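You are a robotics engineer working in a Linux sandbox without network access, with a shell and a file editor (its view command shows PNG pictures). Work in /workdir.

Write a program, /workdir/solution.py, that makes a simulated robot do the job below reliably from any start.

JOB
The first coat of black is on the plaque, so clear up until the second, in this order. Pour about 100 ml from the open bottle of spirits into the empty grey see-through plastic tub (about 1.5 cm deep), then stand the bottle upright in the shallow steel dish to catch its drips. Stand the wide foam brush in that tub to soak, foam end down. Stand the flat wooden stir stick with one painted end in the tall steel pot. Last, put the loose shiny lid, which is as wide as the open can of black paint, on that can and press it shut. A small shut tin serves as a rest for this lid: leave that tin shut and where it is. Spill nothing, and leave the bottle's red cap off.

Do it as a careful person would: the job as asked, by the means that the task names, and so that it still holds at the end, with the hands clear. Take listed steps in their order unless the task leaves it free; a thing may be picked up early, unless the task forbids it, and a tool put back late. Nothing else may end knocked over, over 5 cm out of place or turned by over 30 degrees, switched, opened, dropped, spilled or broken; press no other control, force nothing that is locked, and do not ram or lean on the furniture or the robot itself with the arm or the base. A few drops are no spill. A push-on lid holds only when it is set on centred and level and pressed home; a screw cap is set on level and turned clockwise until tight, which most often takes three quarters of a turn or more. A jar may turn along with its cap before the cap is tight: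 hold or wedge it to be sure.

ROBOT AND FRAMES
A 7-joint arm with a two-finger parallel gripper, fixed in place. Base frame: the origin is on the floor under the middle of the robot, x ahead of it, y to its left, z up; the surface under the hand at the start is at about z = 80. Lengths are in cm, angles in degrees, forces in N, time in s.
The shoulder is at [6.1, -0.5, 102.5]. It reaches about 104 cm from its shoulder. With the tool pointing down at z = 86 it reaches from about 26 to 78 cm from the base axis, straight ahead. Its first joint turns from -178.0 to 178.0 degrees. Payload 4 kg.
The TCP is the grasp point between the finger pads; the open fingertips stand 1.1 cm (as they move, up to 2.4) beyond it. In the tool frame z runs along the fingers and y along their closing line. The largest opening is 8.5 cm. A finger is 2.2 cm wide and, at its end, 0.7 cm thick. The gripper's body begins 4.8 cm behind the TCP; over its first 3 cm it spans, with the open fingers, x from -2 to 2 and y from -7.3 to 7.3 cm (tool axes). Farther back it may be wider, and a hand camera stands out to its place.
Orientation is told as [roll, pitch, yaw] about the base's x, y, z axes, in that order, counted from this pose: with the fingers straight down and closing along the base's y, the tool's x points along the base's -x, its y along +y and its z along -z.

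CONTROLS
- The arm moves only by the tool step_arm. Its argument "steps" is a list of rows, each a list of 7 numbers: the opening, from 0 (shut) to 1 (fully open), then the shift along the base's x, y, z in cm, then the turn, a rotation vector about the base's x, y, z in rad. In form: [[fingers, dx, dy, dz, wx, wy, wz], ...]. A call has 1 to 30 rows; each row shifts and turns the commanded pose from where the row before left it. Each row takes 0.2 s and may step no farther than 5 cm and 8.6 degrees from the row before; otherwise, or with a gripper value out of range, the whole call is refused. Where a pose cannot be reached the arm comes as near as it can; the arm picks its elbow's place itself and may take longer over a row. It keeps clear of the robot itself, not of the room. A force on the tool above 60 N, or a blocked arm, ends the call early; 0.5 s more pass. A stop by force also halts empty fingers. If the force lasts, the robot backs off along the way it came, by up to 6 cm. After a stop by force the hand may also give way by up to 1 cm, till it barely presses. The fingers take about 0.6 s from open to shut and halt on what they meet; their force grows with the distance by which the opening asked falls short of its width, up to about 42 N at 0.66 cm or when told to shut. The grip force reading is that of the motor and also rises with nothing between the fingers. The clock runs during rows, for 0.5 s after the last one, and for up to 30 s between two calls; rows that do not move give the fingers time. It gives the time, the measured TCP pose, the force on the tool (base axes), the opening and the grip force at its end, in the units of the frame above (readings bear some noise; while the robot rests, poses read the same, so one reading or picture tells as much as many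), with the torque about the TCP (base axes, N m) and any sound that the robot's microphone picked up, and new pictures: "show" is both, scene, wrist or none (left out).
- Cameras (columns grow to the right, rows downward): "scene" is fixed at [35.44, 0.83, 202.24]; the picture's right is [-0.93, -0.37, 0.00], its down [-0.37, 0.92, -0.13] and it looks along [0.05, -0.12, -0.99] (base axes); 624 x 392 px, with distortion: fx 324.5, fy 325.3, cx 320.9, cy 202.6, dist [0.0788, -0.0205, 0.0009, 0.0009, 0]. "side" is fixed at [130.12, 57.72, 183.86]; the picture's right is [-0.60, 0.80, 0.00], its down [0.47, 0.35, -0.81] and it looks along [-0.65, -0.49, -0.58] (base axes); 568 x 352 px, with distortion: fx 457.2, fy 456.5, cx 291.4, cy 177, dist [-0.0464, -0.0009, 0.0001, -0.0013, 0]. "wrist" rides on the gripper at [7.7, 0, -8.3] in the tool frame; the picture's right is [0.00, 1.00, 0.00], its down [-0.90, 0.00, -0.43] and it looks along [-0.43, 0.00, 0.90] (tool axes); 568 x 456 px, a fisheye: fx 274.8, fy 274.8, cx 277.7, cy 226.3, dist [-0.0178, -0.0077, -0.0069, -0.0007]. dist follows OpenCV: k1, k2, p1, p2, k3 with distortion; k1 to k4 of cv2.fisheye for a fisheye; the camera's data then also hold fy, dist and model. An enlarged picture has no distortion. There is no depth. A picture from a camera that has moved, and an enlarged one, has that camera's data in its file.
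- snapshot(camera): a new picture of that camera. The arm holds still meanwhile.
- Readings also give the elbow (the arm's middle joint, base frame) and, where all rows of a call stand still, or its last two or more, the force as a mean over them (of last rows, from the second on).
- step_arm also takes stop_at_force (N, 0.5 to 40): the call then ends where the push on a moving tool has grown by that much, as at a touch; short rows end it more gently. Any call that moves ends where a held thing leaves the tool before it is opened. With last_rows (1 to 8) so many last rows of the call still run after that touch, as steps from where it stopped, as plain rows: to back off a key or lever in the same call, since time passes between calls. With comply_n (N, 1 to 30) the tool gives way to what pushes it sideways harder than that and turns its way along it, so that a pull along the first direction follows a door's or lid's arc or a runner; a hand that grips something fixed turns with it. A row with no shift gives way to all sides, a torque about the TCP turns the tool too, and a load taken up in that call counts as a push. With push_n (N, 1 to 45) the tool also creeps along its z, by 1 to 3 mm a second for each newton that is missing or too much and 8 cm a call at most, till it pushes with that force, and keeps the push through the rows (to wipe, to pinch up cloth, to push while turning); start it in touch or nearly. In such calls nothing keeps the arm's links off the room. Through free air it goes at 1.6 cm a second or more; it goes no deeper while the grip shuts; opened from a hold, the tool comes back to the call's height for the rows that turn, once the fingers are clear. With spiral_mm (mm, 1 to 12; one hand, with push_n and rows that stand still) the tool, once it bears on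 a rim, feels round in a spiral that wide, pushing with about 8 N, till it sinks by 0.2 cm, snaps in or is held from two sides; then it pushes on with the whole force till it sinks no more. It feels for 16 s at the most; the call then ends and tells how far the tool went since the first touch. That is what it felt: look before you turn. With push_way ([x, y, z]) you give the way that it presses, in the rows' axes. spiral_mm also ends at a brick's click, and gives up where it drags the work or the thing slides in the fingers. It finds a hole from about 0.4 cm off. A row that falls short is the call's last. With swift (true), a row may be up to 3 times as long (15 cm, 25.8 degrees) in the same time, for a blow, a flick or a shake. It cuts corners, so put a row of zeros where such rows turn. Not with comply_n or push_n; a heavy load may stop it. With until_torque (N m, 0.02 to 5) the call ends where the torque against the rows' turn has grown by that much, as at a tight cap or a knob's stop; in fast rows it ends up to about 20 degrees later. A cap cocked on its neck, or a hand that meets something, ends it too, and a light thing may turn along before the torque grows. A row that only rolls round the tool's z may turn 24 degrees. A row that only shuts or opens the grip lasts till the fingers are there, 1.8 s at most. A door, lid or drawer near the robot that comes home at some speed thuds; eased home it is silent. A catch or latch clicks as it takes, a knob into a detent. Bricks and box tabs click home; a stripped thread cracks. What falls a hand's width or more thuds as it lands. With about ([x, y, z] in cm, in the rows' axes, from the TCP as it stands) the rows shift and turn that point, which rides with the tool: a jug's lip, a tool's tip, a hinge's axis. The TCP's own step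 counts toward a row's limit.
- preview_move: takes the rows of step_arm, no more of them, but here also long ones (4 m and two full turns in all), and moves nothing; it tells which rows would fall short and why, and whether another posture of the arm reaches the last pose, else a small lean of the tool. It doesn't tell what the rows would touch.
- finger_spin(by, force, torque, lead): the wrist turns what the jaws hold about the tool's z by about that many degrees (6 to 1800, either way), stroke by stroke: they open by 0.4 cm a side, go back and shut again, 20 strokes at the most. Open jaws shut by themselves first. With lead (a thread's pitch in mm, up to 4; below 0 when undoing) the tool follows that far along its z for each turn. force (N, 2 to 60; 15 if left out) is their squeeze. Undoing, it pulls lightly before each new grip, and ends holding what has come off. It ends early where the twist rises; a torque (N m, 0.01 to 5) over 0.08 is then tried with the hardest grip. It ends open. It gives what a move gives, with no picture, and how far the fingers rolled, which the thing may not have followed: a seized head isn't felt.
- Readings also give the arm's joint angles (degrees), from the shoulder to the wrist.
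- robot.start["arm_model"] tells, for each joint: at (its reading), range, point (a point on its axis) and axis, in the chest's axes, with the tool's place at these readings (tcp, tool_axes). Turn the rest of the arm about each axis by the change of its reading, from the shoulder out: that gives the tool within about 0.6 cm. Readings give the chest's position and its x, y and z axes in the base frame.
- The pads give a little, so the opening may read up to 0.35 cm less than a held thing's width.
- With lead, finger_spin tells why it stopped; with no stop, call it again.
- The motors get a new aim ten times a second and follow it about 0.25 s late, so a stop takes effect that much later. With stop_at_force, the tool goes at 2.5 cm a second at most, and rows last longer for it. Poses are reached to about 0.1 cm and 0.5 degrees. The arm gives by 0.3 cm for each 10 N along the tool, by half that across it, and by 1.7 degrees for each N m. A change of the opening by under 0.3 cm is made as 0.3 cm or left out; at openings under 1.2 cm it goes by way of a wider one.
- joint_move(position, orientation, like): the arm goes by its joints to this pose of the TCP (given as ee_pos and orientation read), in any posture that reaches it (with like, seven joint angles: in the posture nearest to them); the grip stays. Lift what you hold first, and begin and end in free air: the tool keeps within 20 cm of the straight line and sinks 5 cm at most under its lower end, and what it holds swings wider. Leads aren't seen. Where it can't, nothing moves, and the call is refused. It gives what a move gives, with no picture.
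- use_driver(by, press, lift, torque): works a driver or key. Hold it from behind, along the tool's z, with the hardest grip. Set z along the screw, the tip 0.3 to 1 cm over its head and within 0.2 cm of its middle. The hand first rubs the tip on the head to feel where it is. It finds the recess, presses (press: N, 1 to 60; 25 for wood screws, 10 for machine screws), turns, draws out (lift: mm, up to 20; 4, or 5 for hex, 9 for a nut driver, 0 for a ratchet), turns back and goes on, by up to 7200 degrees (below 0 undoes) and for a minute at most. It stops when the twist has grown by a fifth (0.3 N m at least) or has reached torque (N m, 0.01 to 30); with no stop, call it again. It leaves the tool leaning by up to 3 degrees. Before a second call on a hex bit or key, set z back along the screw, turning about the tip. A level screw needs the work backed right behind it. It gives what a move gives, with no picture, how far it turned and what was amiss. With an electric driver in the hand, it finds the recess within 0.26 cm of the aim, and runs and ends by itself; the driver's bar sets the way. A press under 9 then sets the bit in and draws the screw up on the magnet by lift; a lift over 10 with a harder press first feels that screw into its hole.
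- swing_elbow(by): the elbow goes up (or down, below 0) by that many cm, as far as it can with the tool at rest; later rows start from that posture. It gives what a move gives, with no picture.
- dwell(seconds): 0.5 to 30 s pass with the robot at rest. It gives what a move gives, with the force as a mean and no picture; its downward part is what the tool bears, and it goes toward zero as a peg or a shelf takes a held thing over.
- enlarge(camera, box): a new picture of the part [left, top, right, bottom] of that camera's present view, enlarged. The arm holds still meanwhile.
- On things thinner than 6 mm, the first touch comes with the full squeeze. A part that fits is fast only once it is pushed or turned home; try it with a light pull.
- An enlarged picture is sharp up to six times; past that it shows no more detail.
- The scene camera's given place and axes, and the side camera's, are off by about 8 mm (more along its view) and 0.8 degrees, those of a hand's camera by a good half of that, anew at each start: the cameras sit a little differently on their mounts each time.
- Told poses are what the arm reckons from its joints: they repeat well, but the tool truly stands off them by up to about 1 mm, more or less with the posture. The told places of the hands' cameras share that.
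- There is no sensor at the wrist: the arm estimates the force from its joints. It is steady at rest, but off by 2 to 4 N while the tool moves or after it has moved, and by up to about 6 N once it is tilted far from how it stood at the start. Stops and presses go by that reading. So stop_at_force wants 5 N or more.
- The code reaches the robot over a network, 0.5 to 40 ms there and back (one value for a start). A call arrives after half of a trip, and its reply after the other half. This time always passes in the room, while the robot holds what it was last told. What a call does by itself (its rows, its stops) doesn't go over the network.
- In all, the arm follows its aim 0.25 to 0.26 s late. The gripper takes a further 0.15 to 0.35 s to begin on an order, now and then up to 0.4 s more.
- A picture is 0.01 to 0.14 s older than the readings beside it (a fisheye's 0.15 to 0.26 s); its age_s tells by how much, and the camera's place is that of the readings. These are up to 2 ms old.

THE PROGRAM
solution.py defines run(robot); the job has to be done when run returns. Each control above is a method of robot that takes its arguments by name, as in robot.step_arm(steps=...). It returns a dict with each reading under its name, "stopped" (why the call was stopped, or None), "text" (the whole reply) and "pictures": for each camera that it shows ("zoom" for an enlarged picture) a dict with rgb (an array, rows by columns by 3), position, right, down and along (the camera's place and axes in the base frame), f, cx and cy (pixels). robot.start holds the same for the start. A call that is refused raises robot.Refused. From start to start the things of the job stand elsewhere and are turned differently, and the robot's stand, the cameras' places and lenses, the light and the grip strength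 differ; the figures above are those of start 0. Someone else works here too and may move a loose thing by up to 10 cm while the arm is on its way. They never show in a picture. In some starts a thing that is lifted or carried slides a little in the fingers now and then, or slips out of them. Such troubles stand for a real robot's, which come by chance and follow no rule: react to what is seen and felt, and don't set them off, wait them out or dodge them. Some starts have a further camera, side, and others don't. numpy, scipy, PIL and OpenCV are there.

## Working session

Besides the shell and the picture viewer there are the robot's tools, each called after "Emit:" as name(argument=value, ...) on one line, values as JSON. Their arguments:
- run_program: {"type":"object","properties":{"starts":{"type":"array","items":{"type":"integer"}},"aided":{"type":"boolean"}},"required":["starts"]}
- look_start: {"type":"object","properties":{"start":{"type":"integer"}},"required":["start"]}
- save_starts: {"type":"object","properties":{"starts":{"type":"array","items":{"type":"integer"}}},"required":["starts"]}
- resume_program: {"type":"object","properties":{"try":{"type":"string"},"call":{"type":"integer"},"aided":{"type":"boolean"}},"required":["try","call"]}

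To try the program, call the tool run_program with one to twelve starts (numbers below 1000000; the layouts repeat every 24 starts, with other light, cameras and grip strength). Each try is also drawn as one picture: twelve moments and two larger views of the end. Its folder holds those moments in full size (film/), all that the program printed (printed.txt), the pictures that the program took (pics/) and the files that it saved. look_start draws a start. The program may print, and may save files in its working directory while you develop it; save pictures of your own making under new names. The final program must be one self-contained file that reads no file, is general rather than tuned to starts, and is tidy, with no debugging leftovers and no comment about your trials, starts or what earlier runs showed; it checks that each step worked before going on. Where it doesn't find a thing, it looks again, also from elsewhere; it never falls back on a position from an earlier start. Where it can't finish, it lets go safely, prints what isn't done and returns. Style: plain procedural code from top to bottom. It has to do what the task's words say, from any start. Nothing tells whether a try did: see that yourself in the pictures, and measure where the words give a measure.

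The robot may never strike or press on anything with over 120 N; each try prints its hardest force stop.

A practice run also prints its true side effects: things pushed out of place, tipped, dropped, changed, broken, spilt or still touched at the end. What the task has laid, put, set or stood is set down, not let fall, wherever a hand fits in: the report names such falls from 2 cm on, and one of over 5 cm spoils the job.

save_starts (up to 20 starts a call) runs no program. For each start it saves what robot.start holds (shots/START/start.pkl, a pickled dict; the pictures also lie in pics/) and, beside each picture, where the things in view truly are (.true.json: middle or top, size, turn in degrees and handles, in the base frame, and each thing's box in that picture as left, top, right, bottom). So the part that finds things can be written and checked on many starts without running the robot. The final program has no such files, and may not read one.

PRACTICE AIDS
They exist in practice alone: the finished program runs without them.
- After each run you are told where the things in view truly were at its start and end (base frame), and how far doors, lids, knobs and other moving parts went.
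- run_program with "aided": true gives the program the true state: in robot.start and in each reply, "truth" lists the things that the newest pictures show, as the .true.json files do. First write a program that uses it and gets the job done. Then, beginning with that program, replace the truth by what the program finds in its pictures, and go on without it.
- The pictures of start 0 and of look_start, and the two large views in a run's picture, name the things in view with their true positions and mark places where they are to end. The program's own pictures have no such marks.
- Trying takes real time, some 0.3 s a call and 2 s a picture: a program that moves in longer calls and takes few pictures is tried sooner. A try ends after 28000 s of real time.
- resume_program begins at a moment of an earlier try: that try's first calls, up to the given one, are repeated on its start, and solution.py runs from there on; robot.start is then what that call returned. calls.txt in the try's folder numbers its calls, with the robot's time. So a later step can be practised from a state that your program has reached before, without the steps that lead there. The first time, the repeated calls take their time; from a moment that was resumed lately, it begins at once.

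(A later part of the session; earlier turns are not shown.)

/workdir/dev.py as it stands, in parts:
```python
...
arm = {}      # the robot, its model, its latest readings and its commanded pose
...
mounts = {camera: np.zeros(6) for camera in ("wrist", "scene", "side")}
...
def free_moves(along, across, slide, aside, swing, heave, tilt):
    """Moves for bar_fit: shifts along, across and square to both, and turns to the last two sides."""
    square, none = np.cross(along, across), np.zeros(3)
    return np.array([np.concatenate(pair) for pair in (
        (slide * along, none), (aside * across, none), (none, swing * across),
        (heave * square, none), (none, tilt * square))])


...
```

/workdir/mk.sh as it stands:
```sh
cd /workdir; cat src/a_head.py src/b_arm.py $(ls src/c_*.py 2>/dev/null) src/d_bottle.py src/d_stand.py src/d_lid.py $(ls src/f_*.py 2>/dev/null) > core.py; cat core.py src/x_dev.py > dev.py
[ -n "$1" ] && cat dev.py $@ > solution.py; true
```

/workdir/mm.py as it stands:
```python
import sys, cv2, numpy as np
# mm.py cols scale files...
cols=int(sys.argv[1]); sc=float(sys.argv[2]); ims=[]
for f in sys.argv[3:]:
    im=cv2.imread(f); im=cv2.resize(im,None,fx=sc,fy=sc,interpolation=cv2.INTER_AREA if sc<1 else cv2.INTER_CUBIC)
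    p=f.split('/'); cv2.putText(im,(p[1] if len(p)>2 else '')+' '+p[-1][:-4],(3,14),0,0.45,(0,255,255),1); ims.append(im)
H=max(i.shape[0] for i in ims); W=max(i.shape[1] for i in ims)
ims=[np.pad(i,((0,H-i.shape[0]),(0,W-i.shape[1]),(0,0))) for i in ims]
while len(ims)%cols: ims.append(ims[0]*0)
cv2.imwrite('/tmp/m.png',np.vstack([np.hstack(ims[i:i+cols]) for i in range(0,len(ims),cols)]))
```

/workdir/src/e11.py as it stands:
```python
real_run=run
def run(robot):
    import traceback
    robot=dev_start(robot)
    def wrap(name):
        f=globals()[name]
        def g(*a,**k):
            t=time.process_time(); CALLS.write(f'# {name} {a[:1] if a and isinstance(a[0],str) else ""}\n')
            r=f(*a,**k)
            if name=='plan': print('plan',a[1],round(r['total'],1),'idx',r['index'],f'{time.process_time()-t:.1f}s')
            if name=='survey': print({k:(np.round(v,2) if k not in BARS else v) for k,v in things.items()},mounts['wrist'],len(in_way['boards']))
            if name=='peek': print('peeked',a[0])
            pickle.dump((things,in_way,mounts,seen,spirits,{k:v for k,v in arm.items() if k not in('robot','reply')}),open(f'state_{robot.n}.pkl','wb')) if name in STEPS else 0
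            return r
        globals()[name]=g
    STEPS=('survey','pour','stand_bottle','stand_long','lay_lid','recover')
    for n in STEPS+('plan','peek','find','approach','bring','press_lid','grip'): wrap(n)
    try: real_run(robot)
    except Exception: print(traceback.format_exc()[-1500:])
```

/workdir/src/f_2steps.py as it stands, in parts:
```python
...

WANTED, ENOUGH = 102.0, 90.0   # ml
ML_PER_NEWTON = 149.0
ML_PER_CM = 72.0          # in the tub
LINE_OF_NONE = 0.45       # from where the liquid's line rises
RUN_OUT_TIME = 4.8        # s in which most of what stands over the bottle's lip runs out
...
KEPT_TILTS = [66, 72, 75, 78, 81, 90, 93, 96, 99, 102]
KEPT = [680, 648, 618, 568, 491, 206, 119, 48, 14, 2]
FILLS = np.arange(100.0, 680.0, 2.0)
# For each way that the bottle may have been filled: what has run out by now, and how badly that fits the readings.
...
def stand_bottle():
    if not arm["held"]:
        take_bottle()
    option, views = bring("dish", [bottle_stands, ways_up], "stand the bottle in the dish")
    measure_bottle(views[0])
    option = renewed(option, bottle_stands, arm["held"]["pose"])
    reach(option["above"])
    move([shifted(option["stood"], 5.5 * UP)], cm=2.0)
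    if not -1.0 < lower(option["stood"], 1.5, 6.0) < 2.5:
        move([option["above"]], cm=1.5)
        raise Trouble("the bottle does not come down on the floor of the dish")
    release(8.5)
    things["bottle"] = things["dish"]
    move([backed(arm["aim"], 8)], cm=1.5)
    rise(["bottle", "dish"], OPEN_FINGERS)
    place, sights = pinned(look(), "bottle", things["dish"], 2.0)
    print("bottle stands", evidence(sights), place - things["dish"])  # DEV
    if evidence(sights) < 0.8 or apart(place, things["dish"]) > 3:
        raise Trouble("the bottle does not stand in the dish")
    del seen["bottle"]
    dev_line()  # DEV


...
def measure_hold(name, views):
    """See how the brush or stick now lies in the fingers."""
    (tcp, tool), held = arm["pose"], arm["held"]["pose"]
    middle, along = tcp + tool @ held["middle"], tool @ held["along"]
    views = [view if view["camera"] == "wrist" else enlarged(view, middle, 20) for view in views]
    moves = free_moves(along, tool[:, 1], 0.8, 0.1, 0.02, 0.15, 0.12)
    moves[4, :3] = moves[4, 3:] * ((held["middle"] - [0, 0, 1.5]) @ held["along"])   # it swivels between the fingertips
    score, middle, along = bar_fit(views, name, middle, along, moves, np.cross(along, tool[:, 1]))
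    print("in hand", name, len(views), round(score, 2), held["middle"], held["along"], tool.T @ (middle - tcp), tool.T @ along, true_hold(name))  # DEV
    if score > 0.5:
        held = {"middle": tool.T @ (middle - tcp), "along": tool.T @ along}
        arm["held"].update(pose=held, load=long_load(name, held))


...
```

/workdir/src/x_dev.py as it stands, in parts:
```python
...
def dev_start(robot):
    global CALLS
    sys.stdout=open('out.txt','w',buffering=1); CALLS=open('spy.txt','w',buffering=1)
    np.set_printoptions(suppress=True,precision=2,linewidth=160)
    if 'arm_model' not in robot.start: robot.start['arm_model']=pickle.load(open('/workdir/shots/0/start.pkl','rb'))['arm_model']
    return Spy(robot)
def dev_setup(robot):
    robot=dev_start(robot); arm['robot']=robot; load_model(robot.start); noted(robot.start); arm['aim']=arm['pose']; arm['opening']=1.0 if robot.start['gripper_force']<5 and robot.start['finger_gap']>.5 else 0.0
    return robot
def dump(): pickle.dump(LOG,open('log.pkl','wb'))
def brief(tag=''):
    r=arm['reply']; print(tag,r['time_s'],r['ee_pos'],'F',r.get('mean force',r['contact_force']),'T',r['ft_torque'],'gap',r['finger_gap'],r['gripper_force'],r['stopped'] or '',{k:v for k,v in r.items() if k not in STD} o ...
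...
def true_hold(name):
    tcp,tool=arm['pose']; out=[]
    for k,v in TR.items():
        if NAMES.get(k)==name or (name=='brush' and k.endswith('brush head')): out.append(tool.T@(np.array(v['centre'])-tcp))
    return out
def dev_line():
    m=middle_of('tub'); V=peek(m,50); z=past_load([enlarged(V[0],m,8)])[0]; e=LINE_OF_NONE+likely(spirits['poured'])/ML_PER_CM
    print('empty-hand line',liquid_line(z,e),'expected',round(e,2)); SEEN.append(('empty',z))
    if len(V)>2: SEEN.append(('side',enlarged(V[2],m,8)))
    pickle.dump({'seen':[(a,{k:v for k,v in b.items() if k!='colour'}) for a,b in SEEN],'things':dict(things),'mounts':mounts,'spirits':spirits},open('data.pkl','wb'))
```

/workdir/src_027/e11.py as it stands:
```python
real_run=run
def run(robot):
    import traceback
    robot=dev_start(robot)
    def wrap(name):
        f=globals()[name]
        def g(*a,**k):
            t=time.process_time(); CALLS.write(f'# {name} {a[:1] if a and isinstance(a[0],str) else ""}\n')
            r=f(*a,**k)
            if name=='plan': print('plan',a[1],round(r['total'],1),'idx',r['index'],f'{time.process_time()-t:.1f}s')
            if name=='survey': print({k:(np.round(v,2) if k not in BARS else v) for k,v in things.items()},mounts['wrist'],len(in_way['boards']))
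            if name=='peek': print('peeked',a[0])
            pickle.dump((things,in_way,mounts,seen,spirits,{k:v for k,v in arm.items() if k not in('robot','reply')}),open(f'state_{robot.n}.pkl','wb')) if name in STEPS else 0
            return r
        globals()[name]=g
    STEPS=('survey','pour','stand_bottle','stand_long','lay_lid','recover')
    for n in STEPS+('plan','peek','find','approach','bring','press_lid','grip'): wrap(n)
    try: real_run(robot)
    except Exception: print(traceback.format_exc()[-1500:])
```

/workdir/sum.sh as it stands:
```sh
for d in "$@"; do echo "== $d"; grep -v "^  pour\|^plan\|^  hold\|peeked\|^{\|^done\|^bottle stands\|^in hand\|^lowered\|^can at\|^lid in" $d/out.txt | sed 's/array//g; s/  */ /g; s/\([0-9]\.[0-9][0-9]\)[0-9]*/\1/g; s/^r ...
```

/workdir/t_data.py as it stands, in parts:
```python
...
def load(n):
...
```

```bash
cd /workdir; for d in runs/031*; do echo -n "${d: -3} "; grep "^poured\|^empty\|^final\|slid" $d/out.txt | sed 's/\([0-9]\.[0-9][0-9]\)[0-9]*/\1/g' | tr '\n' '|'; echo; done
```

```text
105 poured 104 fill 272 line 1.71|final 93.54|empty-hand line 1.68 expected 1.75|
106 poured 102 fill 258 line 1.95|final 107.50|empty-hand line 1.90 expected 1.94|
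107 poured 102 fill 263 line 1.91|final 104.40|empty-hand line 1.93 expected 1.9|
109 poured 103 fill 267 line 1.84|final 100.70|empty-hand line 1.80 expected 1.85|
110 poured 105 fill 383 line 1.87|final 102.95|empty-hand line 1.85 expected 1.88|
111 poured 102 fill 360 line 1.68|final 92.55|empty-hand line 1.63 expected 1.74|
112 poured 103 fill 292 line 1.83|final 100.72|empty-hand line 1.86 expected 1.85|
113 poured 103 fill 292 line 1.74|final 95.76|empty-hand line 1.71 expected 1.78|
114 poured 104 fill 285 line 1.91|final 105.18|empty-hand line 1.91 expected 1.91|
116 poured 103 fill 344 line 1.72|final 92.03|empty-hand line 1.64 expected 1.73|
```

```bash
cd /workdir && python - <<'E'
def sub(f,a,b):
    s=open(f).read(); assert s.count(a)==1,(f,a); open(f,'w').write(s.replace(a,b))
S='src/f_2steps.py'
sub(S,'WANTED, ENOUGH = 102.0, 90.0','WANTED, ENOUGH = 100.0, 88.0')
sub(S,'ML_PER_NEWTON = 149.0','ML_PER_NEWTON = 138.0')
sub(S,'LINE_OF_NONE = 0.45 ','LINE_OF_NONE = 0.49 ')
sub(S,'KEPT = [680, 648, 618, 568, 491, 206, 119, 48, 14, 2]','KEPT = [630, 600, 572, 525, 454, 191, 110, 44, 13, 2]')
sub(S,'np.arange(100.0, 680.0, 2.0)','np.arange(100.0, 630.0, 2.0)')
sub(S,'''    moves = free_moves(along, tool[:, 1], 0.8''','''    dev_hold(name, views)  # DEV
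    moves = free_moves(along, tool[:, 1], 0.8''')
sub(S,'''    if score > 0.5:
        held = {''','''    if score > 0.5 and (len(views) > 1 or along @ tool @ held["along"] < 0.98):
        held = {''')
sub(S,'''    dev_line()  # DEV
''','')
open('src/x_dev.py','a').write('''
HOLDS=[]
def dev_hold(name,views):
    HOLDS.append(dict(name=name,views=[{k:v for k,v in b.items() if k!='colour'} for b in views],pose=arm['pose'],held=dict(arm['held']),truth=true_hold(name),mounts={k:v.copy() for k,v in mounts.items()}))
    pickle.dump(HOLDS,open('holds.pkl','wb'))
''')
s=open('src/e11.py').read()
open('src/e19.py','w').write(s.replace("    robot=dev_start(robot)\n","""    robot=dev_start(robot)
    print('cameras',list(robot.start['pictures']))
    if int(np.asarray(robot.start['pictures']['wrist']['rgb']).sum())%2: robot.start['pictures'].pop('side',None); print('NO SIDE')
"""))
E
sh mk.sh src/e19.py && python -c "import solution"
```

```text
(no output)
```

Emit:
run_program(starts=[129,130,131,132,133,134,135,136,137,138,140,122], aided=true)

```text
start 129: the program ran to its end; ended at 453 s after 276 calls; force stops 0; side effects: none; picture: runs/032_start129/film.png
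truly, at the start (base frame, cm): spirits bottle middle [60.8, -28.0, 92.1], turned -126.0 degrees; rinsing tub middle [48.1, -38.2, 84.7], turned -46.0 degrees; dish top [40.4, -2.3, 80.4], turned 102.0 degrees; wide foam brush middle [33.1, -50.4, 80.8], turned 33.0 degrees; stir stick middle [48.8, -18.8, 80.2], turned 52.0 degrees; brush pot middle [-0.3, -35.7, 85.2], turned -108.0 degrees; black enamel can middle [53.8, -52.7, 85.4], turned 109.0 degrees; black enamel can lid middle [23.3, -30.4, 87.9], turned -135.0 degrees; small enamel tin middle [23.3, -30.4, 83.5], turned -135.0 degrees; wide foam brush head middle [40.1, -45.8, 81.2]; steel parts dish middle [40.4, -2.3, 82.0], turned 102.0 degrees
truly, at the end (base frame, cm): spirits bottle middle [40.5, -2.4, 92.5], turned -117.0 degrees; rinsing tub middle [48.1, -38.2, 84.8], turned -46.0 degrees; dish top [40.4, -2.3, 80.4], turned 102.0 degrees; wide foam brush middle [47.0, -41.6, 91.2], turned 75.0 degrees; stir stick middle [-5.1, -37.5, 93.1], turned 21.0 degrees; brush pot middle [-0.5, -35.8, 85.2], turned -109.0 degrees; black enamel can middle [53.8, -52.7, 85.4], turned 109.0 degrees; black enamel can lid middle [53.8, -52.7, 90.8], turned -109.0 degrees; wide foam brush head middle [47.8, -38.7, 83.4]; paint can key middle [77.7, -63.7, 80.3], turned -135.0 degrees; lid middle [23.3, -30.4, 87.3], turned -135.0 degrees; small enamel tin middle [23.3, -30.4, 83.5], turned -135.0 degrees
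truly, parts that move: desk fan vanes turns from 0 (shut) to 180 (open) degrees: 0 at the start, 0 to 0 on the way, 0 at the end; desk fan speed dial turns from 0 (shut) to 120 (open) degrees: 0 at the start, 0 to 0 on the way, 0 at the end; turntable tray turns from 0 (shut) to 360 (open) degrees: -0 at the start, -0 to -0 on the way, -0 at the end

start 130: the program ran to its end; ended at 383 s after 264 calls; force stops 0; side effects: none; picture: runs/032_start130/film.png
truly, at the start (base frame, cm): spirits bottle middle [59.4, 39.5, 92.1], turned -84.0 degrees; rinsing tub middle [66.9, 20.0, 84.7], turned -85.0 degrees; dish top [25.8, 48.5, 80.4], turned -4.0 degrees; wide foam brush middle [59.4, -8.3, 80.8], turned -20.0 degrees; stir stick middle [49.3, 17.9, 80.2], turned 103.0 degrees; brush pot middle [34.8, -39.3, 85.2], turned -34.0 degrees; black enamel can middle [76.2, 0.8, 85.4], turned 80.0 degrees; black enamel can lid middle [38.0, -5.0, 87.9], turned -90.0 degrees; small enamel tin middle [38.0, -5.0, 83.5], turned -90.0 degrees
truly, at the end (base frame, cm): spirits bottle middle [25.8, 48.6, 92.5], turned 24.0 degrees; rinsing tub middle [66.9, 20.0, 84.8], turned -85.0 degrees; wide foam brush middle [68.2, 22.1, 91.8], turned -120.0 degrees; stir stick middle [39.3, -37.6, 93.1], turned -161.0 degrees; brush pot middle [34.8, -39.3, 85.2], turned -34.0 degrees; black enamel can middle [76.2, 0.8, 85.4], turned 80.0 degrees; black enamel can lid middle [76.2, 0.8, 90.8], turned -108.0 degrees; wide foam brush head middle [67.5, 21.1, 83.6]; paint can key middle [100.0, 9.8, 80.3], turned -90.0 degrees; lid middle [38.0, -5.0, 87.3], turned -90.0 degrees
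truly, parts that move: turntable tray turns from 0 (shut) to 360 (open) degrees: -0 at the start, -0 to -0 on the way, -0 at the end

start 131: the program ran to its end; ended at 408 s after 267 calls; force stops 0; side effects: none; picture: runs/032_start131/film.png
truly, at the start (base frame, cm): spirits bottle middle [63.9, -15.2, 92.1], turned 78.0 degrees; rinsing tub middle [50.0, -34.1, 84.7], turned -94.0 degrees; dish top [42.5, 5.6, 80.4], turned -31.0 degrees; wide foam brush middle [28.1, -44.4, 80.8], turned -169.0 degrees; stir stick middle [45.3, -19.8, 80.2], turned -135.0 degrees; brush pot middle [4.0, -31.0, 85.2], turned 35.0 degrees; black enamel can middle [57.9, -60.3, 85.4], turned 123.0 degrees; steel parts dish middle [42.5, 5.6, 82.0], turned -31.0 degrees; black enamel can lid middle [23.3, -30.4, 87.9], turned -135.0 degrees; small enamel tin middle [23.3, -30.4, 83.5], turned -135.0 degrees
truly, at the end (base frame, cm): spirits bottle middle [42.6, 5.6, 92.5], turned 87.0 degrees; rinsing tub middle [50.0, -34.1, 84.7], turned -94.0 degrees; dish top [42.5, 5.6, 80.4], turned -31.0 degrees; wide foam brush middle [52.7, -32.5, 92.0], turned -148.0 degrees; stir stick middle [0.0, -33.7, 93.1], turned 34.0 degrees; brush pot middle [4.0, -31.0, 85.2], turned 35.0 degrees; black enamel can middle [58.1, -60.5, 85.4], turned 123.0 degrees; black enamel can lid middle [58.1, -60.5, 90.8], turned -40.0 degrees; paint can key middle [77.7, -63.7, 80.3], turned -135.0 degrees; wide foam brush head middle [50.9, -33.5, 83.9]
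truly, parts that move: desk fan speed dial turns from 0 (shut) to 120 (open) degrees: 0 at the start, 0 to 0 on the way, 0 at the end; left table drawer slides from 0 (shut) to 320 (open) mm: 0 at the start, 0 to 0 on the way, 0 at the end; middle table drawer slides from 0 (shut) to 320 (open) mm: 0 at the start, 0 to 0 on the way, 0 at the end; turntable tray turns from 0 (shut) to 360 (open) degrees: -0 at the start, -0 to -0 on the way, -0 at the end

start 132: the program ran to its end; ended at 422 s after 261 calls; force stops 0; side effects: none; picture: runs/032_start132/film.png
truly, at the start (base frame, cm): spirits bottle middle [61.4, -10.9, 92.1], turned -81.0 degrees; rinsing tub middle [61.7, -39.1, 84.7], turned 134.0 degrees; dish top [32.9, -15.3, 80.4], turned -63.0 degrees; wide foam brush middle [25.9, -51.0, 80.8], turned -174.0 degrees; stir stick middle [46.0, -29.8, 80.2], turned 64.0 degrees; brush pot middle [2.3, -61.1, 85.2], turned -85.0 degrees; black enamel can middle [60.1, -62.9, 85.4], turned -88.0 degrees; black enamel can lid middle [23.3, -37.5, 87.9], turned -135.0 degrees; steel parts dish middle [32.9, -15.3, 82.0], turned -63.0 degrees; small enamel tin middle [23.3, -37.5, 83.5], turned -135.0 degrees
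truly, at the end (base frame, cm): spirits bottle middle [32.9, -15.4, 92.5], turned -123.0 degrees; rinsing tub middle [64.3, -38.0, 84.7], turned 143.0 degrees; dish top [32.9, -15.3, 80.4], turned -63.0 degrees; wide foam brush middle [61.2, -40.7, 89.6], turned 40.0 degrees; stir stick middle [7.0, -62.1, 93.1], turned 168.0 degrees; brush pot middle [2.3, -61.1, 85.2], turned -85.0 degrees; black enamel can middle [60.2, -63.0, 85.4], turned -88.0 degrees; black enamel can lid middle [60.2, -63.0, 90.8], turned -144.0 degrees; paint can key middle [77.7, -70.8, 80.3], turned -135.0 degrees; wide foam brush head middle [64.8, -37.6, 82.9]
truly, parts that move: turntable tray turns from 0 (shut) to 360 (open) degrees: -0 at the start, -0 to -0 on the way, -0 at the end

start 133: the program ran to its end; ended at 377 s after 229 calls; force stops 0; side effects: none; picture: runs/032_start133/film.png
truly, at the start (base frame, cm): spirits bottle middle [70.4, -11.9, 92.1], turned 44.0 degrees; rinsing tub middle [62.0, -36.7, 84.7], turned -90.0 degrees; dish top [50.1, 0.4, 80.4], turned -83.0 degrees; wide foam brush middle [42.0, -50.4, 80.8], turned -121.0 degrees; stir stick middle [48.8, -23.3, 80.2], turned -135.0 degrees; brush pot middle [16.4, -50.2, 85.2], turned 25.0 degrees; black enamel can middle [56.1, -59.0, 85.4], turned -138.0 degrees; steel parts dish middle [50.1, 0.4, 82.0], turned -83.0 degrees
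truly, at the end (base frame, cm): spirits bottle middle [50.3, 0.3, 92.5], turned -44.0 degrees; rinsing tub middle [62.0, -36.7, 84.8], turned -91.0 degrees; dish top [50.1, 0.4, 80.4], turned -83.0 degrees; wide foam brush middle [64.4, -35.8, 92.0], turned 147.0 degrees; stir stick middle [21.2, -51.0, 93.2], turned 170.0 degrees; brush pot middle [16.4, -50.2, 85.2], turned 25.0 degrees; black enamel can middle [56.2, -59.1, 85.4], turned -138.0 degrees; black enamel can lid middle [56.2, -59.1, 90.8], turned -179.0 degrees; wide foam brush head middle [64.2, -35.8, 83.7]; paint can key middle [81.2, -67.3, 80.3], turned -135.0 degrees; lid middle [26.9, -33.9, 87.3], turned -135.0 degrees; small enamel tin middle [26.9, -33.9, 83.5], turned -135.0 degrees
truly, parts that move: turntable tray turns from 0 (shut) to 360 (open) degrees: -0 at the start, -0 to -0 on the way, -0 at the end

start 134: the program ran to its end; ended at 398 s after 250 calls; force stops 0; side effects: none; picture: runs/032_start134/film.png
truly, at the start (base frame, cm): spirits bottle middle [72.3, -20.7, 92.1], turned 38.0 degrees; rinsing tub middle [64.2, -34.2, 84.7], turned 36.0 degrees; dish top [59.9, 16.3, 80.4], turned -134.0 degrees; wide foam brush middle [38.2, -46.3, 80.8], turned 154.0 degrees; stir stick middle [51.6, -25.0, 80.2], turned -151.0 degrees; brush pot middle [11.5, -39.4, 85.2], turned 176.0 degrees; black enamel can middle [61.2, -61.1, 85.4], turned -120.0 degrees; black enamel can lid middle [26.9, -33.9, 87.9], turned -135.0 degrees; small enamel tin middle [26.9, -33.9, 83.5], turned -135.0 degrees; wide foam brush head middle [30.7, -42.7, 81.1]
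truly, at the end (base frame, cm): spirits bottle middle [60.0, 16.5, 92.5], turned 74.0 degrees; rinsing tub middle [64.5, -34.3, 84.7], turned 37.0 degrees; dish top [59.9, 16.3, 80.4], turned -134.0 degrees; wide foam brush middle [65.6, -36.0, 92.4], turned 124.0 degrees; stir stick middle [15.9, -41.5, 93.1], turned 153.0 degrees; brush pot middle [11.5, -39.4, 85.2], turned 176.0 degrees; black enamel can middle [61.3, -61.2, 85.4], turned -120.0 degrees; black enamel can lid middle [61.3, -61.2, 90.8], turned -85.0 degrees; wide foam brush head middle [65.3, -35.6, 84.0]; paint can key middle [81.2, -67.3, 80.3], turned -135.0 degrees
truly, parts that move: left table drawer slides from 0 (shut) to 320 (open) mm: 0 at the start, 0 to 0 on the way, 0 at the end; turntable tray turns from 0 (shut) to 360 (open) degrees: -0 at the start, -0 to -0 on the way, -0 at the end

start 135: the program ran to its end; ended at 735 s after 523 calls; force stops 0; side effects: none; picture: runs/032_start135/film.png
truly, at the start (base frame, cm): spirits bottle middle [82.6, -8.0, 92.1], turned 179.0 degrees; rinsing tub middle [66.5, -18.8, 84.7], turned 158.0 degrees; dish top [60.7, 18.2, 80.4], turned -46.0 degrees; wide foam brush middle [44.0, -36.6, 80.8], turned 99.0 degrees; stir stick middle [48.0, -23.1, 80.2], turned -61.0 degrees; brush pot middle [5.3, -59.0, 85.2], turned -45.0 degrees; black enamel can middle [66.6, -60.2, 85.4], turned 119.0 degrees; black enamel can lid middle [30.4, -30.4, 87.9], turned -135.0 degrees; small enamel tin middle [30.4, -30.4, 83.5], turned -135.0 degrees; wide foam brush head middle [42.7, -28.4, 81.1]
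truly, at the end (base frame, cm): spirits bottle middle [60.8, 18.3, 92.5], turned -161.0 degrees; rinsing tub middle [66.5, -18.8, 84.7], turned 158.0 degrees; dish top [60.7, 18.2, 80.4], turned -46.0 degrees; wide foam brush middle [67.6, -16.7, 92.3], turned -119.0 degrees; stir stick middle [17.8, -65.5, 87.2], turned 120.0 degrees; brush pot middle [5.3, -59.0, 85.2], turned -45.0 degrees; black enamel can middle [66.6, -60.2, 85.4], turned 119.0 degrees; black enamel can lid middle [30.4, -30.4, 87.9], turned -135.0 degrees
truly, parts that move: left table drawer slides from 0 (shut) to 320 (open) mm: 0 at the start, 0 to 0 on the way, 0 at the end; turntable tray turns from 0 (shut) to 360 (open) degrees: -0 at the start, -0.1 to -0 on the way, -0.1 at the end

start 136: the program ran to its end; ended at 534 s after 316 calls; force stops 0; side effects: none; picture: runs/032_start136/film.png
truly, at the start (base frame, cm): spirits bottle middle [72.6, -6.0, 92.1], turned 36.0 degrees; rinsing tub middle [59.8, -30.7, 84.7], turned -107.0 degrees; dish top [44.9, -9.8, 80.4], turned 63.0 degrees; wide foam brush middle [47.4, -42.4, 80.8], turned 125.0 degrees; stir stick middle [52.3, -19.8, 80.2], turned -135.0 degrees; brush pot middle [2.6, -38.4, 85.2], turned 179.0 degrees; black enamel can middle [63.9, -60.8, 85.4], turned -27.0 degrees; steel parts dish middle [44.9, -9.8, 82.0], turned 63.0 degrees; black enamel can lid middle [30.4, -30.4, 87.9], turned -135.0 degrees; small enamel tin middle [30.4, -30.4, 83.5], turned -135.0 degrees; wide foam brush head middle [42.7, -35.5, 81.1]
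truly, at the end (base frame, cm): spirits bottle middle [44.9, -10.0, 92.5], turned 1.0 degrees; rinsing tub middle [59.8, -30.7, 84.7], turned -107.0 degrees; dish top [44.9, -9.8, 80.4], turned 63.0 degrees; wide foam brush middle [61.5, -28.9, 92.3], turned -134.0 degrees; stir stick middle [47.8, -24.8, 80.2], turned -135.0 degrees; brush pot middle [2.6, -38.4, 85.2], turned 179.0 degrees; black enamel can middle [63.9, -60.8, 85.4], turned -27.0 degrees; wide foam brush head middle [60.8, -29.6, 84.0]; black enamel can lid middle [30.4, -30.4, 87.9], turned -135.0 degrees; steel parts dish middle [44.9, -9.8, 82.0], turned 63.0 degrees; small enamel tin middle [30.4, -30.4, 83.5], turned -135.0 degrees; lid middle [77.8, 0.0, 81.1], turned -135.0 degrees
truly, parts that move: desk fan vanes turns from 0 (shut) to 180 (open) degrees: 0 at the start, 0 to 0 on the way, 0 at the end; turntable tray turns from 0 (shut) to 360 (open) degrees: -0 at the start, -0 to -0 on the way, -0 at the end

start 137: the program ran to its end; ended at 388 s after 234 calls; force stops 0; side effects: none; picture: runs/032_start137/film.png
truly, at the start (base frame, cm): spirits bottle middle [68.7, -18.2, 92.1], turned -60.0 degrees; rinsing tub middle [51.6, -35.1, 84.7], turned -23.0 degrees; dish top [54.9, -1.6, 80.4], turned 131.0 degrees; wide foam brush middle [44.7, -54.4, 80.8], turned -169.0 degrees; stir stick middle [45.3, -26.9, 80.2], turned -135.0 degrees; brush pot middle [0.8, -38.7, 85.2], turned -46.0 degrees; black enamel can middle [63.4, -63.9, 85.4], turned -146.0 degrees; steel parts dish middle [54.9, -1.6, 82.0], turned 131.0 degrees; black enamel can lid middle [23.3, -37.5, 87.9], turned -135.0 degrees; small enamel tin middle [23.3, -37.5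, 83.5], turned -135.0 degrees; lid middle [70.7, -7.1, 81.1], turned -135.0 degrees
truly, at the end (base frame, cm): spirits bottle middle [55.2, -2.0, 92.5], turned -63.0 degrees; rinsing tub middle [51.6, -35.1, 84.7], turned -23.0 degrees; dish top [54.9, -1.6, 80.4], turned 131.0 degrees; wide foam brush middle [55.4, -33.0, 89.9], turned -150.0 degrees; stir stick middle [4.3, -42.0, 93.1], turned 137.0 degrees; brush pot middle [0.8, -38.7, 85.2], turned -46.0 degrees; black enamel can middle [63.5, -63.9, 85.4], turned -146.0 degrees; black enamel can lid middle [63.5, -63.9, 90.8], turned -72.0 degrees; paint can key middle [77.7, -70.8, 80.3], turned -135.0 degrees; wide foam brush head middle [51.0, -35.5, 83.3]
truly, parts that move: desk fan vanes turns from 0 (shut) to 180 (open) degrees: 0 at the start, 0 to 0 on the way, 0 at the end; turntable tray turns from 0 (shut) to 360 (open) degrees: -0 at the start, -0 to -0 on the way, -0 at the end; desk fan speed dial turns from 0 (shut) to 120 (open) degrees: 0 at the start, 0 to 0 on the way, 0 at the end

start 138: the program ran to its end; ended at 396 s after 261 calls; force stops 0; side effects: none; picture: runs/032_start138/film.png
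truly, at the start (base frame, cm): spirits bottle middle [47.7, 35.7, 92.1], turned -12.0 degrees; rinsing tub middle [55.0, 1.8, 84.7], turned 178.0 degrees; dish top [26.6, 13.1, 80.4], turned 22.0 degrees; wide foam brush middle [53.7, -24.9, 80.8], turned -114.0 degrees; stir stick middle [46.0, 13.0, 80.2], turned -90.0 degrees; brush pot middle [25.4, -27.0, 85.2], turned -156.0 degrees; black enamel can middle [72.3, -10.6, 85.4], turned 168.0 degrees; black enamel can lid middle [38.0, -10.0, 87.9], turned -90.0 degrees; small enamel tin middle [38.0, -10.0, 83.5], turned -90.0 degrees; wide foam brush head middle [50.3, -32.5, 81.1]; turntable tray middle [58.4, -48.9, 85.1], turned to -0.0 degrees (shut 0.0, open 360.0)
truly, at the end (base frame, cm): spirits bottle middle [26.6, 13.2, 92.5], turned -38.0 degrees; rinsing tub middle [55.0, 1.8, 84.7], turned 178.0 degrees; wide foam brush middle [56.4, 4.1, 92.2], turned -120.0 degrees; stir stick middle [29.6, -27.0, 95.1], turned 179.0 degrees; brush pot middle [25.4, -27.0, 85.2], turned -156.0 degrees; black enamel can middle [72.3, -10.6, 85.4], turned 168.0 degrees; black enamel can lid middle [72.3, -10.6, 90.8], turned -68.0 degrees; wide foam brush head middle [55.7, 2.8, 84.0]; lid middle [38.0, -10.0, 87.3], turned -90.0 degrees; paint can key middle [100.0, 4.8, 80.3], turned -90.0 degrees; small enamel tin middle [38.0, -10.0, 83.5], turned -90.0 degrees; half-painted plaque middle [78.7, -45.9, 82.8], turned -68.0 degrees; scrap pine board middle [79.9, -45.1, 80.9], turned -68.0 degrees
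truly, parts that move: turntable tray turns from 0 (shut) to 360 (open) degrees: -0 at the start, -0 to -0 on the way, -0 at the end

start 140: the program ran to its end; ended at 402 s after 259 calls; force stops 0; side effects: none; picture: runs/032_start140/film.png
truly, at the start (base frame, cm): spirits bottle middle [62.3, 20.6, 92.1], turned 177.0 degrees; rinsing tub middle [61.6, 1.1, 84.7], turned 0.0 degrees; dish top [33.9, 33.9, 80.4], turned 135.0 degrees; wide foam brush middle [56.1, -24.8, 81.8], turned -41.0 degrees; stir stick middle [52.8, 22.3, 80.2], turned 88.0 degrees; brush pot middle [30.9, -40.2, 85.2], turned 109.0 degrees; black enamel can middle [75.7, -1.9, 85.4], turned 87.0 degrees; black enamel can lid middle [38.0, -10.0, 87.9], turned -90.0 degrees; small enamel tin middle [38.0, -10.0, 83.5], turned -90.0 degrees; wide foam brush head middle [62.3, -30.2, 82.9]
truly, at the end (base frame, cm): spirits bottle middle [34.0, 34.1, 92.5], turned -62.0 degrees; rinsing tub middle [61.6, 1.1, 84.7], turned 0.0 degrees; dish top [33.9, 33.9, 80.4], turned 135.0 degrees; wide foam brush middle [62.6, 3.6, 92.9], turned -115.0 degrees; stir stick middle [35.7, -39.3, 93.1], turned -169.0 degrees; brush pot middle [30.9, -40.2, 85.2], turned 110.0 degrees; black enamel can middle [75.7, -1.9, 85.4], turned 87.0 degrees; black enamel can lid middle [75.7, -1.9, 90.8], turned -99.0 degrees; wide foam brush head middle [62.1, 2.4, 84.7]; paint can key middle [100.0, 4.8, 80.3], turned -90.0 degrees; lid middle [38.0, -10.0, 87.3], turned -90.0 degrees; small enamel tin middle [38.0, -10.0, 83.5], turned -90.0 degrees
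truly, parts that move: turntable tray turns from 0 (shut) to 360 (open) degrees: 0.1 at the start, 0.1 to 0.1 on the way, 0.1 at the end

start 122: the program ran to its end; ended at 415 s after 274 calls; force stops 0; side effects: none; picture: runs/032_start122/film.png
truly, at the start (base frame, cm): spirits bottle middle [60.4, 52.6, 92.1], turned 118.0 degrees; rinsing tub middle [64.1, 17.1, 84.7], turned -16.0 degrees; dish top [33.5, 36.2, 80.4], turned -177.0 degrees; wide foam brush middle [53.0, -0.4, 80.8], turned 57.0 degrees; stir stick middle [48.0, 28.6, 80.2], turned 79.0 degrees; brush pot middle [31.8, -12.4, 85.2], turned -108.0 degrees; black enamel can middle [85.1, 6.7, 85.4], turned -48.0 degrees; black enamel can lid middle [38.0, 5.0, 87.9], turned -90.0 degrees; small enamel tin middle [38.0, 5.0, 83.5], turned -90.0 degrees
truly, at the end (base frame, cm): spirits bottle middle [33.5, 36.1, 92.5], turned -142.0 degrees; rinsing tub middle [64.1, 17.1, 84.7], turned -16.0 degrees; wide foam brush middle [62.4, 21.1, 90.0], turned -65.0 degrees; stir stick middle [32.1, -17.3, 93.1], turned 93.0 degrees; brush pot middle [31.8, -12.4, 85.2], turned -108.0 degrees; black enamel can middle [85.1, 6.7, 85.4], turned -48.0 degrees; black enamel can lid middle [85.1, 6.7, 90.8], turned -39.0 degrees; wide foam brush head middle [64.5, 16.5, 83.3]; paint can key middle [100.0, 19.8, 80.3], turned -90.0 degrees; half-painted plaque middle [78.7, -31.0, 82.8], turned -68.0 degrees; scrap pine board middle [79.9, -30.1, 80.9], turned -68.0 degrees
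truly, parts that move: turntable tray turns from 0 (shut) to 360 (open) degrees: -0 at the start, -0 to -0 on the way, -0 at the end
```

```bash
cd /workdir; sh sum.sh runs/032* | sed "s/cameras \['scene', 'wrist', 'side'\]|//"
```

```text
== runs/032_start122
poured 100 fill 259 line 1.80|brush 0.42 (3)|brush 0.59 (6)|stick 0.82 (3)|press 0.15 19 snap |All done.|
== runs/032_start129
NO SIDE|poured 101 fill 242 line 1.90|brush 0.75 (2)|stand the stick in the pot: the fingers missed the stick.|stick 0.63 (2)|stick 0.62 (4)|press 0.14 19 snap |All done.|
== runs/032_start130
poured 100 fill 282 line 1.94|brush 0.71 (3)|stick 0.45 (3)|stick 0.51 (6)|press -0.03 19 snap |All done.|
== runs/032_start131
poured 102 fill 260 line 1.91|brush 0.71 (3)|stick 0.62 (3)|press 0.01 19 snap |All done.|
== runs/032_start132
NO SIDE|poured 99 fill 334 line 2.01|brush 0.39 (2)|brush 0.52 (4)|stand the stick in the pot: a move ended early (stopped in row 23: the held thing left the tool|stick 0.76 (2)|stick 0.67 (2)|press 0.1 19 snap |All done.|
== runs/032_start133
NO SIDE|poured 100 fill 343 line 1.99|brush 0.7 (2)|stick 0.78 (2)|press 0.04 19 snap |All done.|
== runs/032_start134
NO SIDE|poured 100 fill 313 line 2.07|brush 0.73 (2)|stick 0.63 (2)|press 0.05 19 snap |All done.|
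== runs/032_start135
pour the spirits into the tub: the bottle has slid far in the fingers.|poured 101 fill 260 line 2.17|brush 0.8 (3)|stand the stick in the pot: a move ended early (stopped in row 4: the held thing left the tool|stick 0.5 (3)|stick 0.49 (6)|stick 0.41 (13)|stand the stick in the pot: no clear way to take the stick.|stick 0.42 (3)|stick 0.4 (6)|stick 0.37 (13)|stand the stick in the pot: no clear way to take the stick.|stick 0.41 (3)|stick 0.39 (6)|stick 0.36 (13)|stand the stick in the pot: no clear way to take the stick.|stick 0.32 (3)|stick 0.4 (6)|stick 0.36 (13)|stand the stick in the pot: a move ended early (stopped in row 5: the held thing left the tool|stick 0.56 (3)|stick 0.49 (6)|stick 0.44 (13)|stand the stick in the pot: no clear way to take the stick.|stick 0.39 (3)|stick 0.41 (6)|stick 0.4 (13)|stand the stick in the pot: no clear way to take the stick.|stick 0.39 (3)|stick 0.42 (6)|stick 0.39 (13)|stand the stick in the pot: no clear way to take the stick.|Not done: stand the stick in the pot; shut the can.|
== runs/032_start136
NO SIDE|poured 100 fill 349 line 1.88|brush 0.73 (2)|      8 stand the stick in the pot: the fingers missed the stick.|Not done: stand the stick in the pot; shut the can.|
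== runs/032_start137
NO SIDE|poured 101 fill 345 line 1.80|brush 0.82 (2)|stick 0.63 (2)|press 0.04 19 snap |All done.|
== runs/032_start138
poured 101 fill 250 line 1.90|brush 0.66 (3)|stick 0.53 (3)|press 0.04 19 snap |All done.|
== runs/032_start140
poured 100 fill 316 line 1.99|brush 0.59 (3)|stick 0.49 (3)|press -0.11 19 snap |All done.|
```

```bash
cd /workdir && d=runs/032_start136; grep -n "# grip" $d/spy.txt | head -4; n=$(grep -n "# grip ('stick" $d/spy.txt | head -1 | cut -d: -f1); sed -n "$((n-14)),$((n+16))p" $d/spy.txt | cut -c1-210; d=runs/032_start129;  n=$(grep -n "# grip ('stick" $d/spy.txt | head -1 | cut -d: -f1); sed -n "$((n-5)),$((n+4))p" $d/spy.txt | cut -c1-210; head -3 runs/032_start136/out.txt | tail -1 | cut -c1-700
```

```text
30:# grip ('bottle',)
119:# grip ('brush',)
150:# grip ('stick',)
171:# grip ('stick',)
# find ('stick',)
154 dwell t=238.2 p=[55.42, -34.91, 110.79] o=[-2.9, 86.7, -137.6] F=[0.47, -3.24, -2.38] gap=5.04 g=0.1 q=[-85, 68, -58, 58, -34, 82, 102]  
# plan 
157 step_arm t=253.1 p=[55.42, -34.91, 110.79] o=[-2.9, 86.7, -137.6] F=[0.46, -3.28, -2.39] gap=4.25 g=0.0 q=[-85, 68, -58, 58, -34, 82, 102]  
158 joint_move t=255.6 p=[52.72, -16.5, 138.98] o=[25.3, 68.8, -102.1] F=[0.7, -4.2, -1.6] gap=4.25 g=0.2 q=[-78, 35, -61, 47, -38, 93, 78]  
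159 joint_move t=261.3 p=[58.45, -10.01, 121.43] o=[-34.7, -1.9, 141.9] F=[0.6, -1.4, 1.1] gap=4.25 g=0.1 q=[-44, 28, -29, 52, -20, 92, -22]  
160 joint_move t=267.0 p=[56.22, -10.52, 117.02] o=[-8.0, -5.4, 45.6] F=[-0.3, 2.9, -0.7] gap=4.25 g=0.2 q=[-12, 21, 0, 58, 0, 91, -123]  
161 joint_move t=268.6 p=[60.73, -11.43, 96.44] o=[-0.1, 0.0, 45.0] F=[-1.1, 0.8, -0.2] gap=4.25 g=0.1 q=[-12, 38, 0, 68, 0, 74, -123]  
162 dwell t=269.6 p=[60.73, -11.4, 96.48] o=[-0.2, 0.0, 45.0] F=[-1.31, 0.75, -0.24] gap=4.25 g=0.0 q=[-12, 37, 0, 68, 0, 74, -123]  
165 step_arm t=272.8 p=[60.96, -11.27, 92.49] o=[-0.2, 0.0, 45.0] F=[0.2, 1.1, -0.5] gap=4.25 g=0.1 q=[-12, 40, 0, 72, 0, 68, -123]  
166 dwell t=273.8 p=[60.91, -11.29, 92.49] o=[-0.2, 0.0, 45.0] F=[0.38, 1.37, -0.91] gap=4.25 g=0.0 q=[-12, 39, 0, 72, 0, 68, -123]  
169 step_arm t=275.9 p=[60.97, -11.26, 83.61] o=[-0.1, 0.0, 45.0] F=[-1.0, 0.8, 0.6] gap=4.25 g=0.0 q=[-11, 45, 1, 78, -1, 56, -123]  
170 step_arm t=278.5 p=[60.96, -11.3, 82.24] o=[-0.1, 0.0, 45.0] F=[-0.1, 2.2, 0.4] gap=4.25 g=0.3 q=[-11, 46, 1, 79, -1, 54, -123] stopped in row 9: the force on the tool changed by as much as was asked; the c
171 step_arm t=279.4 p=[60.96, -11.3, 82.34] o=[-0.2, 0.0, 45.0] F=[0.3, 2.6, -0.9] gap=4.25 g=0.2 q=[-11, 46, 1, 79, -1, 54, -123]  
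# grip ('stick',)
172 step_arm t=281.5 p=[60.99, -11.3, 82.43] o=[-0.1, -0.1, 45.0] F=[0.37, 1.84, 0.54] gap=2.23 g=0.1 q=[-11, 46, 1, 79, -1, 54, -123]  
173 step_arm t=283.4 p=[60.96, -11.31, 82.4] o=[-0.1, -0.1, 44.9] F=[0.36, 1.31, 0.11] gap=4.64 g=0.0 q=[-11, 46, 1, 79, -1, 54, -123]  
174 step_arm t=285.4 p=[60.96, -11.14, 92.57] o=[0.2, -0.2, 44.9] F=[0.5, 0.9, -0.1] gap=4.64 g=0.0 q=[-11, 40, 2, 72, -2, 69, -122]  
# recover 
175 dwell t=286.4 p=[60.95, -11.17, 92.52] o=[0.3, -0.2, 44.9] F=[0.49, 0.8, -0.12] gap=4.64 g=0.0 q=[-11, 40, 2, 72, -2, 69, -122]  
# plan 
176 step_arm t=288.5 p=[60.96, -11.2, 106.53] o=[0.2, -0.2, 44.9] F=[0.3, 0.1, -1.1] gap=4.64 g=0.1 q=[-11, 36, 2, 52, -1, 92, -123]  
# stand_long ('stick',)
# approach ('stick',)
# find ('stick',)
177 dwell t=289.5 p=[60.95, -11.22, 106.5] o=[0.3, -0.2, 44.9] F=[0.22, 0.17, -0.74] gap=4.64 g=0.1 q=[-11, 36, 2, 52, -1, 92, -123]  
# plan 
180 step_arm t=304.1 p=[60.95, -11.22, 106.5] o=[0.3, -0.2, 44.9] F=[0.2, 0.18, -0.7] gap=4.25 g=0.0 q=[-11, 36, 2, 52, -1, 92, -123]  
181 joint_move t=305.9 p=[47.62, -21.64, 117.12] o=[-10.0, 9.9, 42.8] F=[0.8, 1.1, 0.3] gap=4.25 g=0.1 q=[-18, 18, 1, 63, 13, 94, -116]  
182 joint_move t=307.4 p=[50.19, -22.49, 97.71] o=[-0.2, 15.3, 44.9] F=[0.9, -0.4, 1.0] gap=4.25 g=0.0 q=[-19, 33, 0, 76, 14, 78, -120]  
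183 dwell t=308.5 p=[50.18, -22.47, 97.7] o=[-0.2, 15.2, 44.9] F=[0.36, -0.14, -0.07] gap=4.25 g=0.0 q=[-19, 33, 0, 76, 14, 78, -120]  
171 step_arm t=274.6 p=[46.33, -22.18, 92.43] o=[-0.1, 0.1, -127.6] F=[-0.5, -0.2, 2.6] gap=4.16 g=0.1 q=[-29, 27, 0, 94, 0, 58, 82]  
172 dwell t=275.7 p=[46.34, -22.2, 92.48] o=[0.0, 0.1, -127.6] F=[-0.49, -0.2, 2.52] gap=4.16 g=0.1 q=[-29, 27, 0, 94, 0, 58, 82]  
175 step_arm t=277.9 p=[46.42, -22.25, 83.58] o=[0.0, 0.1, -127.6] F=[-0.3, 0.4, 1.6] gap=4.16 g=0.1 q=[-29, 35, 0, 100, 0, 44, 82]  
176 step_arm t=280.3 p=[46.41, -22.21, 82.28] o=[0.0, 0.1, -127.6] F=[1.2, -0.1, 2.9] gap=4.16 g=0.0 q=[-29, 36, 0, 101, 0, 42, 81] stopped in row 9: the force on the tool changed by as much as was asked; the c
177 step_arm t=281.2 p=[46.42, -22.22, 82.37] o=[0.0, 0.1, -127.6] F=[1.5, 0.1, 1.0] gap=4.16 g=0.0 q=[-29, 36, 0, 101, 0, 43, 81]  
# grip ('stick',)
178 step_arm t=283.4 p=[46.43, -22.22, 82.44] o=[0.1, 0.1, -127.6] F=[1.34, 0.83, 2.94] gap=2.16 g=0.1 q=[-29, 36, 0, 101, 0, 43, 81]  
179 step_arm t=285.1 p=[46.4, -22.2, 82.41] o=[0.1, 0.1, -127.6] F=[1.73, 0.82, 2.52] gap=4.64 g=0.2 q=[-29, 36, 0, 101, 0, 43, 81]  
180 step_arm t=287.0 p=[46.43, -22.24, 92.49] o=[0.0, -0.3, -128.2] F=[1.2, 0.6, 0.6] gap=4.64 g=0.1 q=[-29, 27, 0, 94, 0, 59, 80]  
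# recover 
{'dish': array([44.87, -9.8 ]), 'bottle': array([72.65, -6.06]), 'can': array([ 63.91, -60.86]), 'pot': array([  2.66, -38.48]), 'tub': array([ 59.79, -30.73]), 'lid': array([ 30.43, -30.51]), 'cap': array([77.2,  0.5]), 'tin': array([ 30.43, -30.51]), 'brush': {'middle': array([ 47.39, -42.61,  80.87]), 'along': array([-0.56,  0.82,  0.03])}, 'stick': {'middle': array([ 52.3 , -19.92,  80.13]), 'along': array([-0.7 , -0.71, -0.01])}} [ 0.12  0.2  -0.99 -0.01  0.   -0.  ] 10
```

```bash
cd /workdir && d=runs/032_start136; grep -A2 -B2 "# grip ('stick" $d/spy.txt | grep step_arm | cut -c1-120 | sed -n 1,40p | awk 'NR%4==1 || NR%4==3'; ls $d/pics | grep png | sed -n '45,75p' | tr '\n' ' '; python - <<'E'
import json,glob
for f in sorted(glob.glob('runs/032_start136/pics/*wrist.json'))[20:40]: print(f[-14:-11],json.load(open(f))['position'],end='; ')
E
```

```text
170 step_arm t=278.5 p=[60.96, -11.3, 82.24] o=[-0.1, 0.0, 45.0] F=[-0.1, 2.2, 0.4] gap=4.25 g=0.3 q=[-11, 46, 1, 79, -1
172 step_arm t=281.5 p=[60.99, -11.3, 82.43] o=[-0.1, -0.1, 45.0] F=[0.37, 1.84, 0.54] gap=2.23 g=0.1 q=[-11, 46, 1, 79,
190 step_arm t=314.6 p=[50.55, -22.08, 84.79] o=[-0.1, 15.3, 45.0] F=[1.4, 0.1, -0.7] gap=4.25 g=0.0 q=[-18, 42, 0, 86, 
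192 step_arm t=318.5 p=[50.58, -22.05, 83.64] o=[-0.1, 15.3, 44.9] F=[0.92, 0.09, -0.01] gap=2.23 g=0.1 q=[-18, 43, 1, 8
210 step_arm t=350.6 p=[50.59, -22.11, 84.86] o=[0.1, 15.1, 45.1] F=[1.5, 0.2, -1.3] gap=4.25 g=0.1 q=[-17, 42, 2, 86, 1
212 step_arm t=354.5 p=[50.59, -22.1, 83.63] o=[0.1, 15.0, 45.1] F=[0.41, 0.46, -0.35] gap=2.23 g=0.1 q=[-17, 43, 2, 86,
230 step_arm t=382.8 p=[50.5, -22.17, 84.82] o=[0.3, 15.2, 45.5] F=[0.0, 0.5, -0.1] gap=4.25 g=0.0 q=[-16, 42, 3, 86, 13
232 step_arm t=386.6 p=[50.57, -22.16, 83.64] o=[0.2, 15.1, 45.0] F=[0.54, 1.66, -1.06] gap=2.23 g=0.0 q=[-17, 43, 2, 86
250 step_arm t=418.1 p=[50.7, -22.16, 84.78] o=[0.2, 15.2, 45.1] F=[0.2, 0.3, 0.2] gap=4.25 g=0.0 q=[-17, 42, 3, 86, 14,
252 step_arm t=421.9 p=[50.65, -22.16, 83.71] o=[0.2, 15.2, 45.1] F=[0.98, 0.74, -2.64] gap=2.23 g=0.1 q=[-17, 43, 3, 86
270 step_arm t=453.6 p=[50.63, -22.09, 84.83] o=[-0.1, 15.2, 45.1] F=[0.2, 1.9, -0.3] gap=4.25 g=0.1 q=[-17, 42, 2, 86, 
272 step_arm t=457.5 p=[50.56, -22.07, 83.62] o=[-0.2, 15.1, 45.1] F=[0.92, 1.39, -1.01] gap=2.23 g=0.0 q=[-17, 43, 2, 8
290 step_arm t=490.2 p=[50.56, -22.0, 84.85] o=[0.2, 15.0, 45.0] F=[-0.4, 0.3, -1.8] gap=4.25 g=0.0 q=[-18, 42, 1, 86, 1
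292 step_arm t=494.0 p=[50.55, -22.04, 83.65] o=[0.2, 15.0, 45.0] F=[-0.5, 0.25, -0.83] gap=2.23 g=0.1 q=[-18, 43, 1, 86
310 step_arm t=523.0 p=[50.56, -22.12, 84.84] o=[0.2, 15.1, 44.9] F=[0.0, 0.9, 0.1] gap=4.25 g=0.0 q=[-18, 42, 1, 86, 15
312 step_arm t=527.0 p=[50.62, -22.13, 83.63] o=[0.2, 15.0, 44.9] F=[-0.13, -0.31, -0.16] gap=2.23 g=0.0 q=[-18, 43, 1, 
175_scene.png 177_wrist.png 178_scene.png 187_wrist.png 188_scene.png 191_wrist.png 192_scene.png 203_wrist.png 204_scene.png 210_wrist.png 211_scene.png 214_wrist.png 215_scene.png 224_wrist.png 225_scene.png 231_wrist.png 232_scene.png 235_wrist.png 236_scene.png 245_wrist.png 246_scene.png 251_wrist.png 252_scene.png 255_wrist.png 256_scene.png 265_wrist.png 266_scene.png 271_wrist.png 272_scene.png 275_wrist.png 276_scene.png 123 [43.32, -3.34, 110.5]; 134 [41.16, 3.92, 114.75]; 137 [41.16, 3.92, 114.76]; 148 [53.92, -52.01, 104.82]; 152 [53.93, -52.05, 100.78]; 159 [53.92, -52.16, 104.75]; 164 [55.27, -35.3, 117.22]; 174 [50.02, -40.37, 118.94]; 177 [50.02, -40.37, 118.95]; 187 [55.37, -16.7, 104.77]; 191 [55.53, -16.58, 100.74]; 203 [55.63, -16.58, 114.73]; 210 [46.55, -26.08, 107.69]; 214 [46.83, -25.66, 103.65]; 224 [46.94, -25.66, 117.67]; 231 [46.86, -25.93, 107.63]; 235 [46.94, -25.87, 103.67]; 245 [46.94, -25.73, 117.64]; 251 [46.97, -25.94, 107.65]; 255 [46.91, -25.87, 103.68]; 
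```

```bash
cd /workdir && d=runs/032_start136; python mm.py 3 0.8 $d/pics/178_scene.png $d/pics/187_wrist.png $d/pics/191_wrist.png $d/pics/204_scene.png $d/pics/203_wrist.png $d/pics/214_wrist.png
```

```text
(no output)
```

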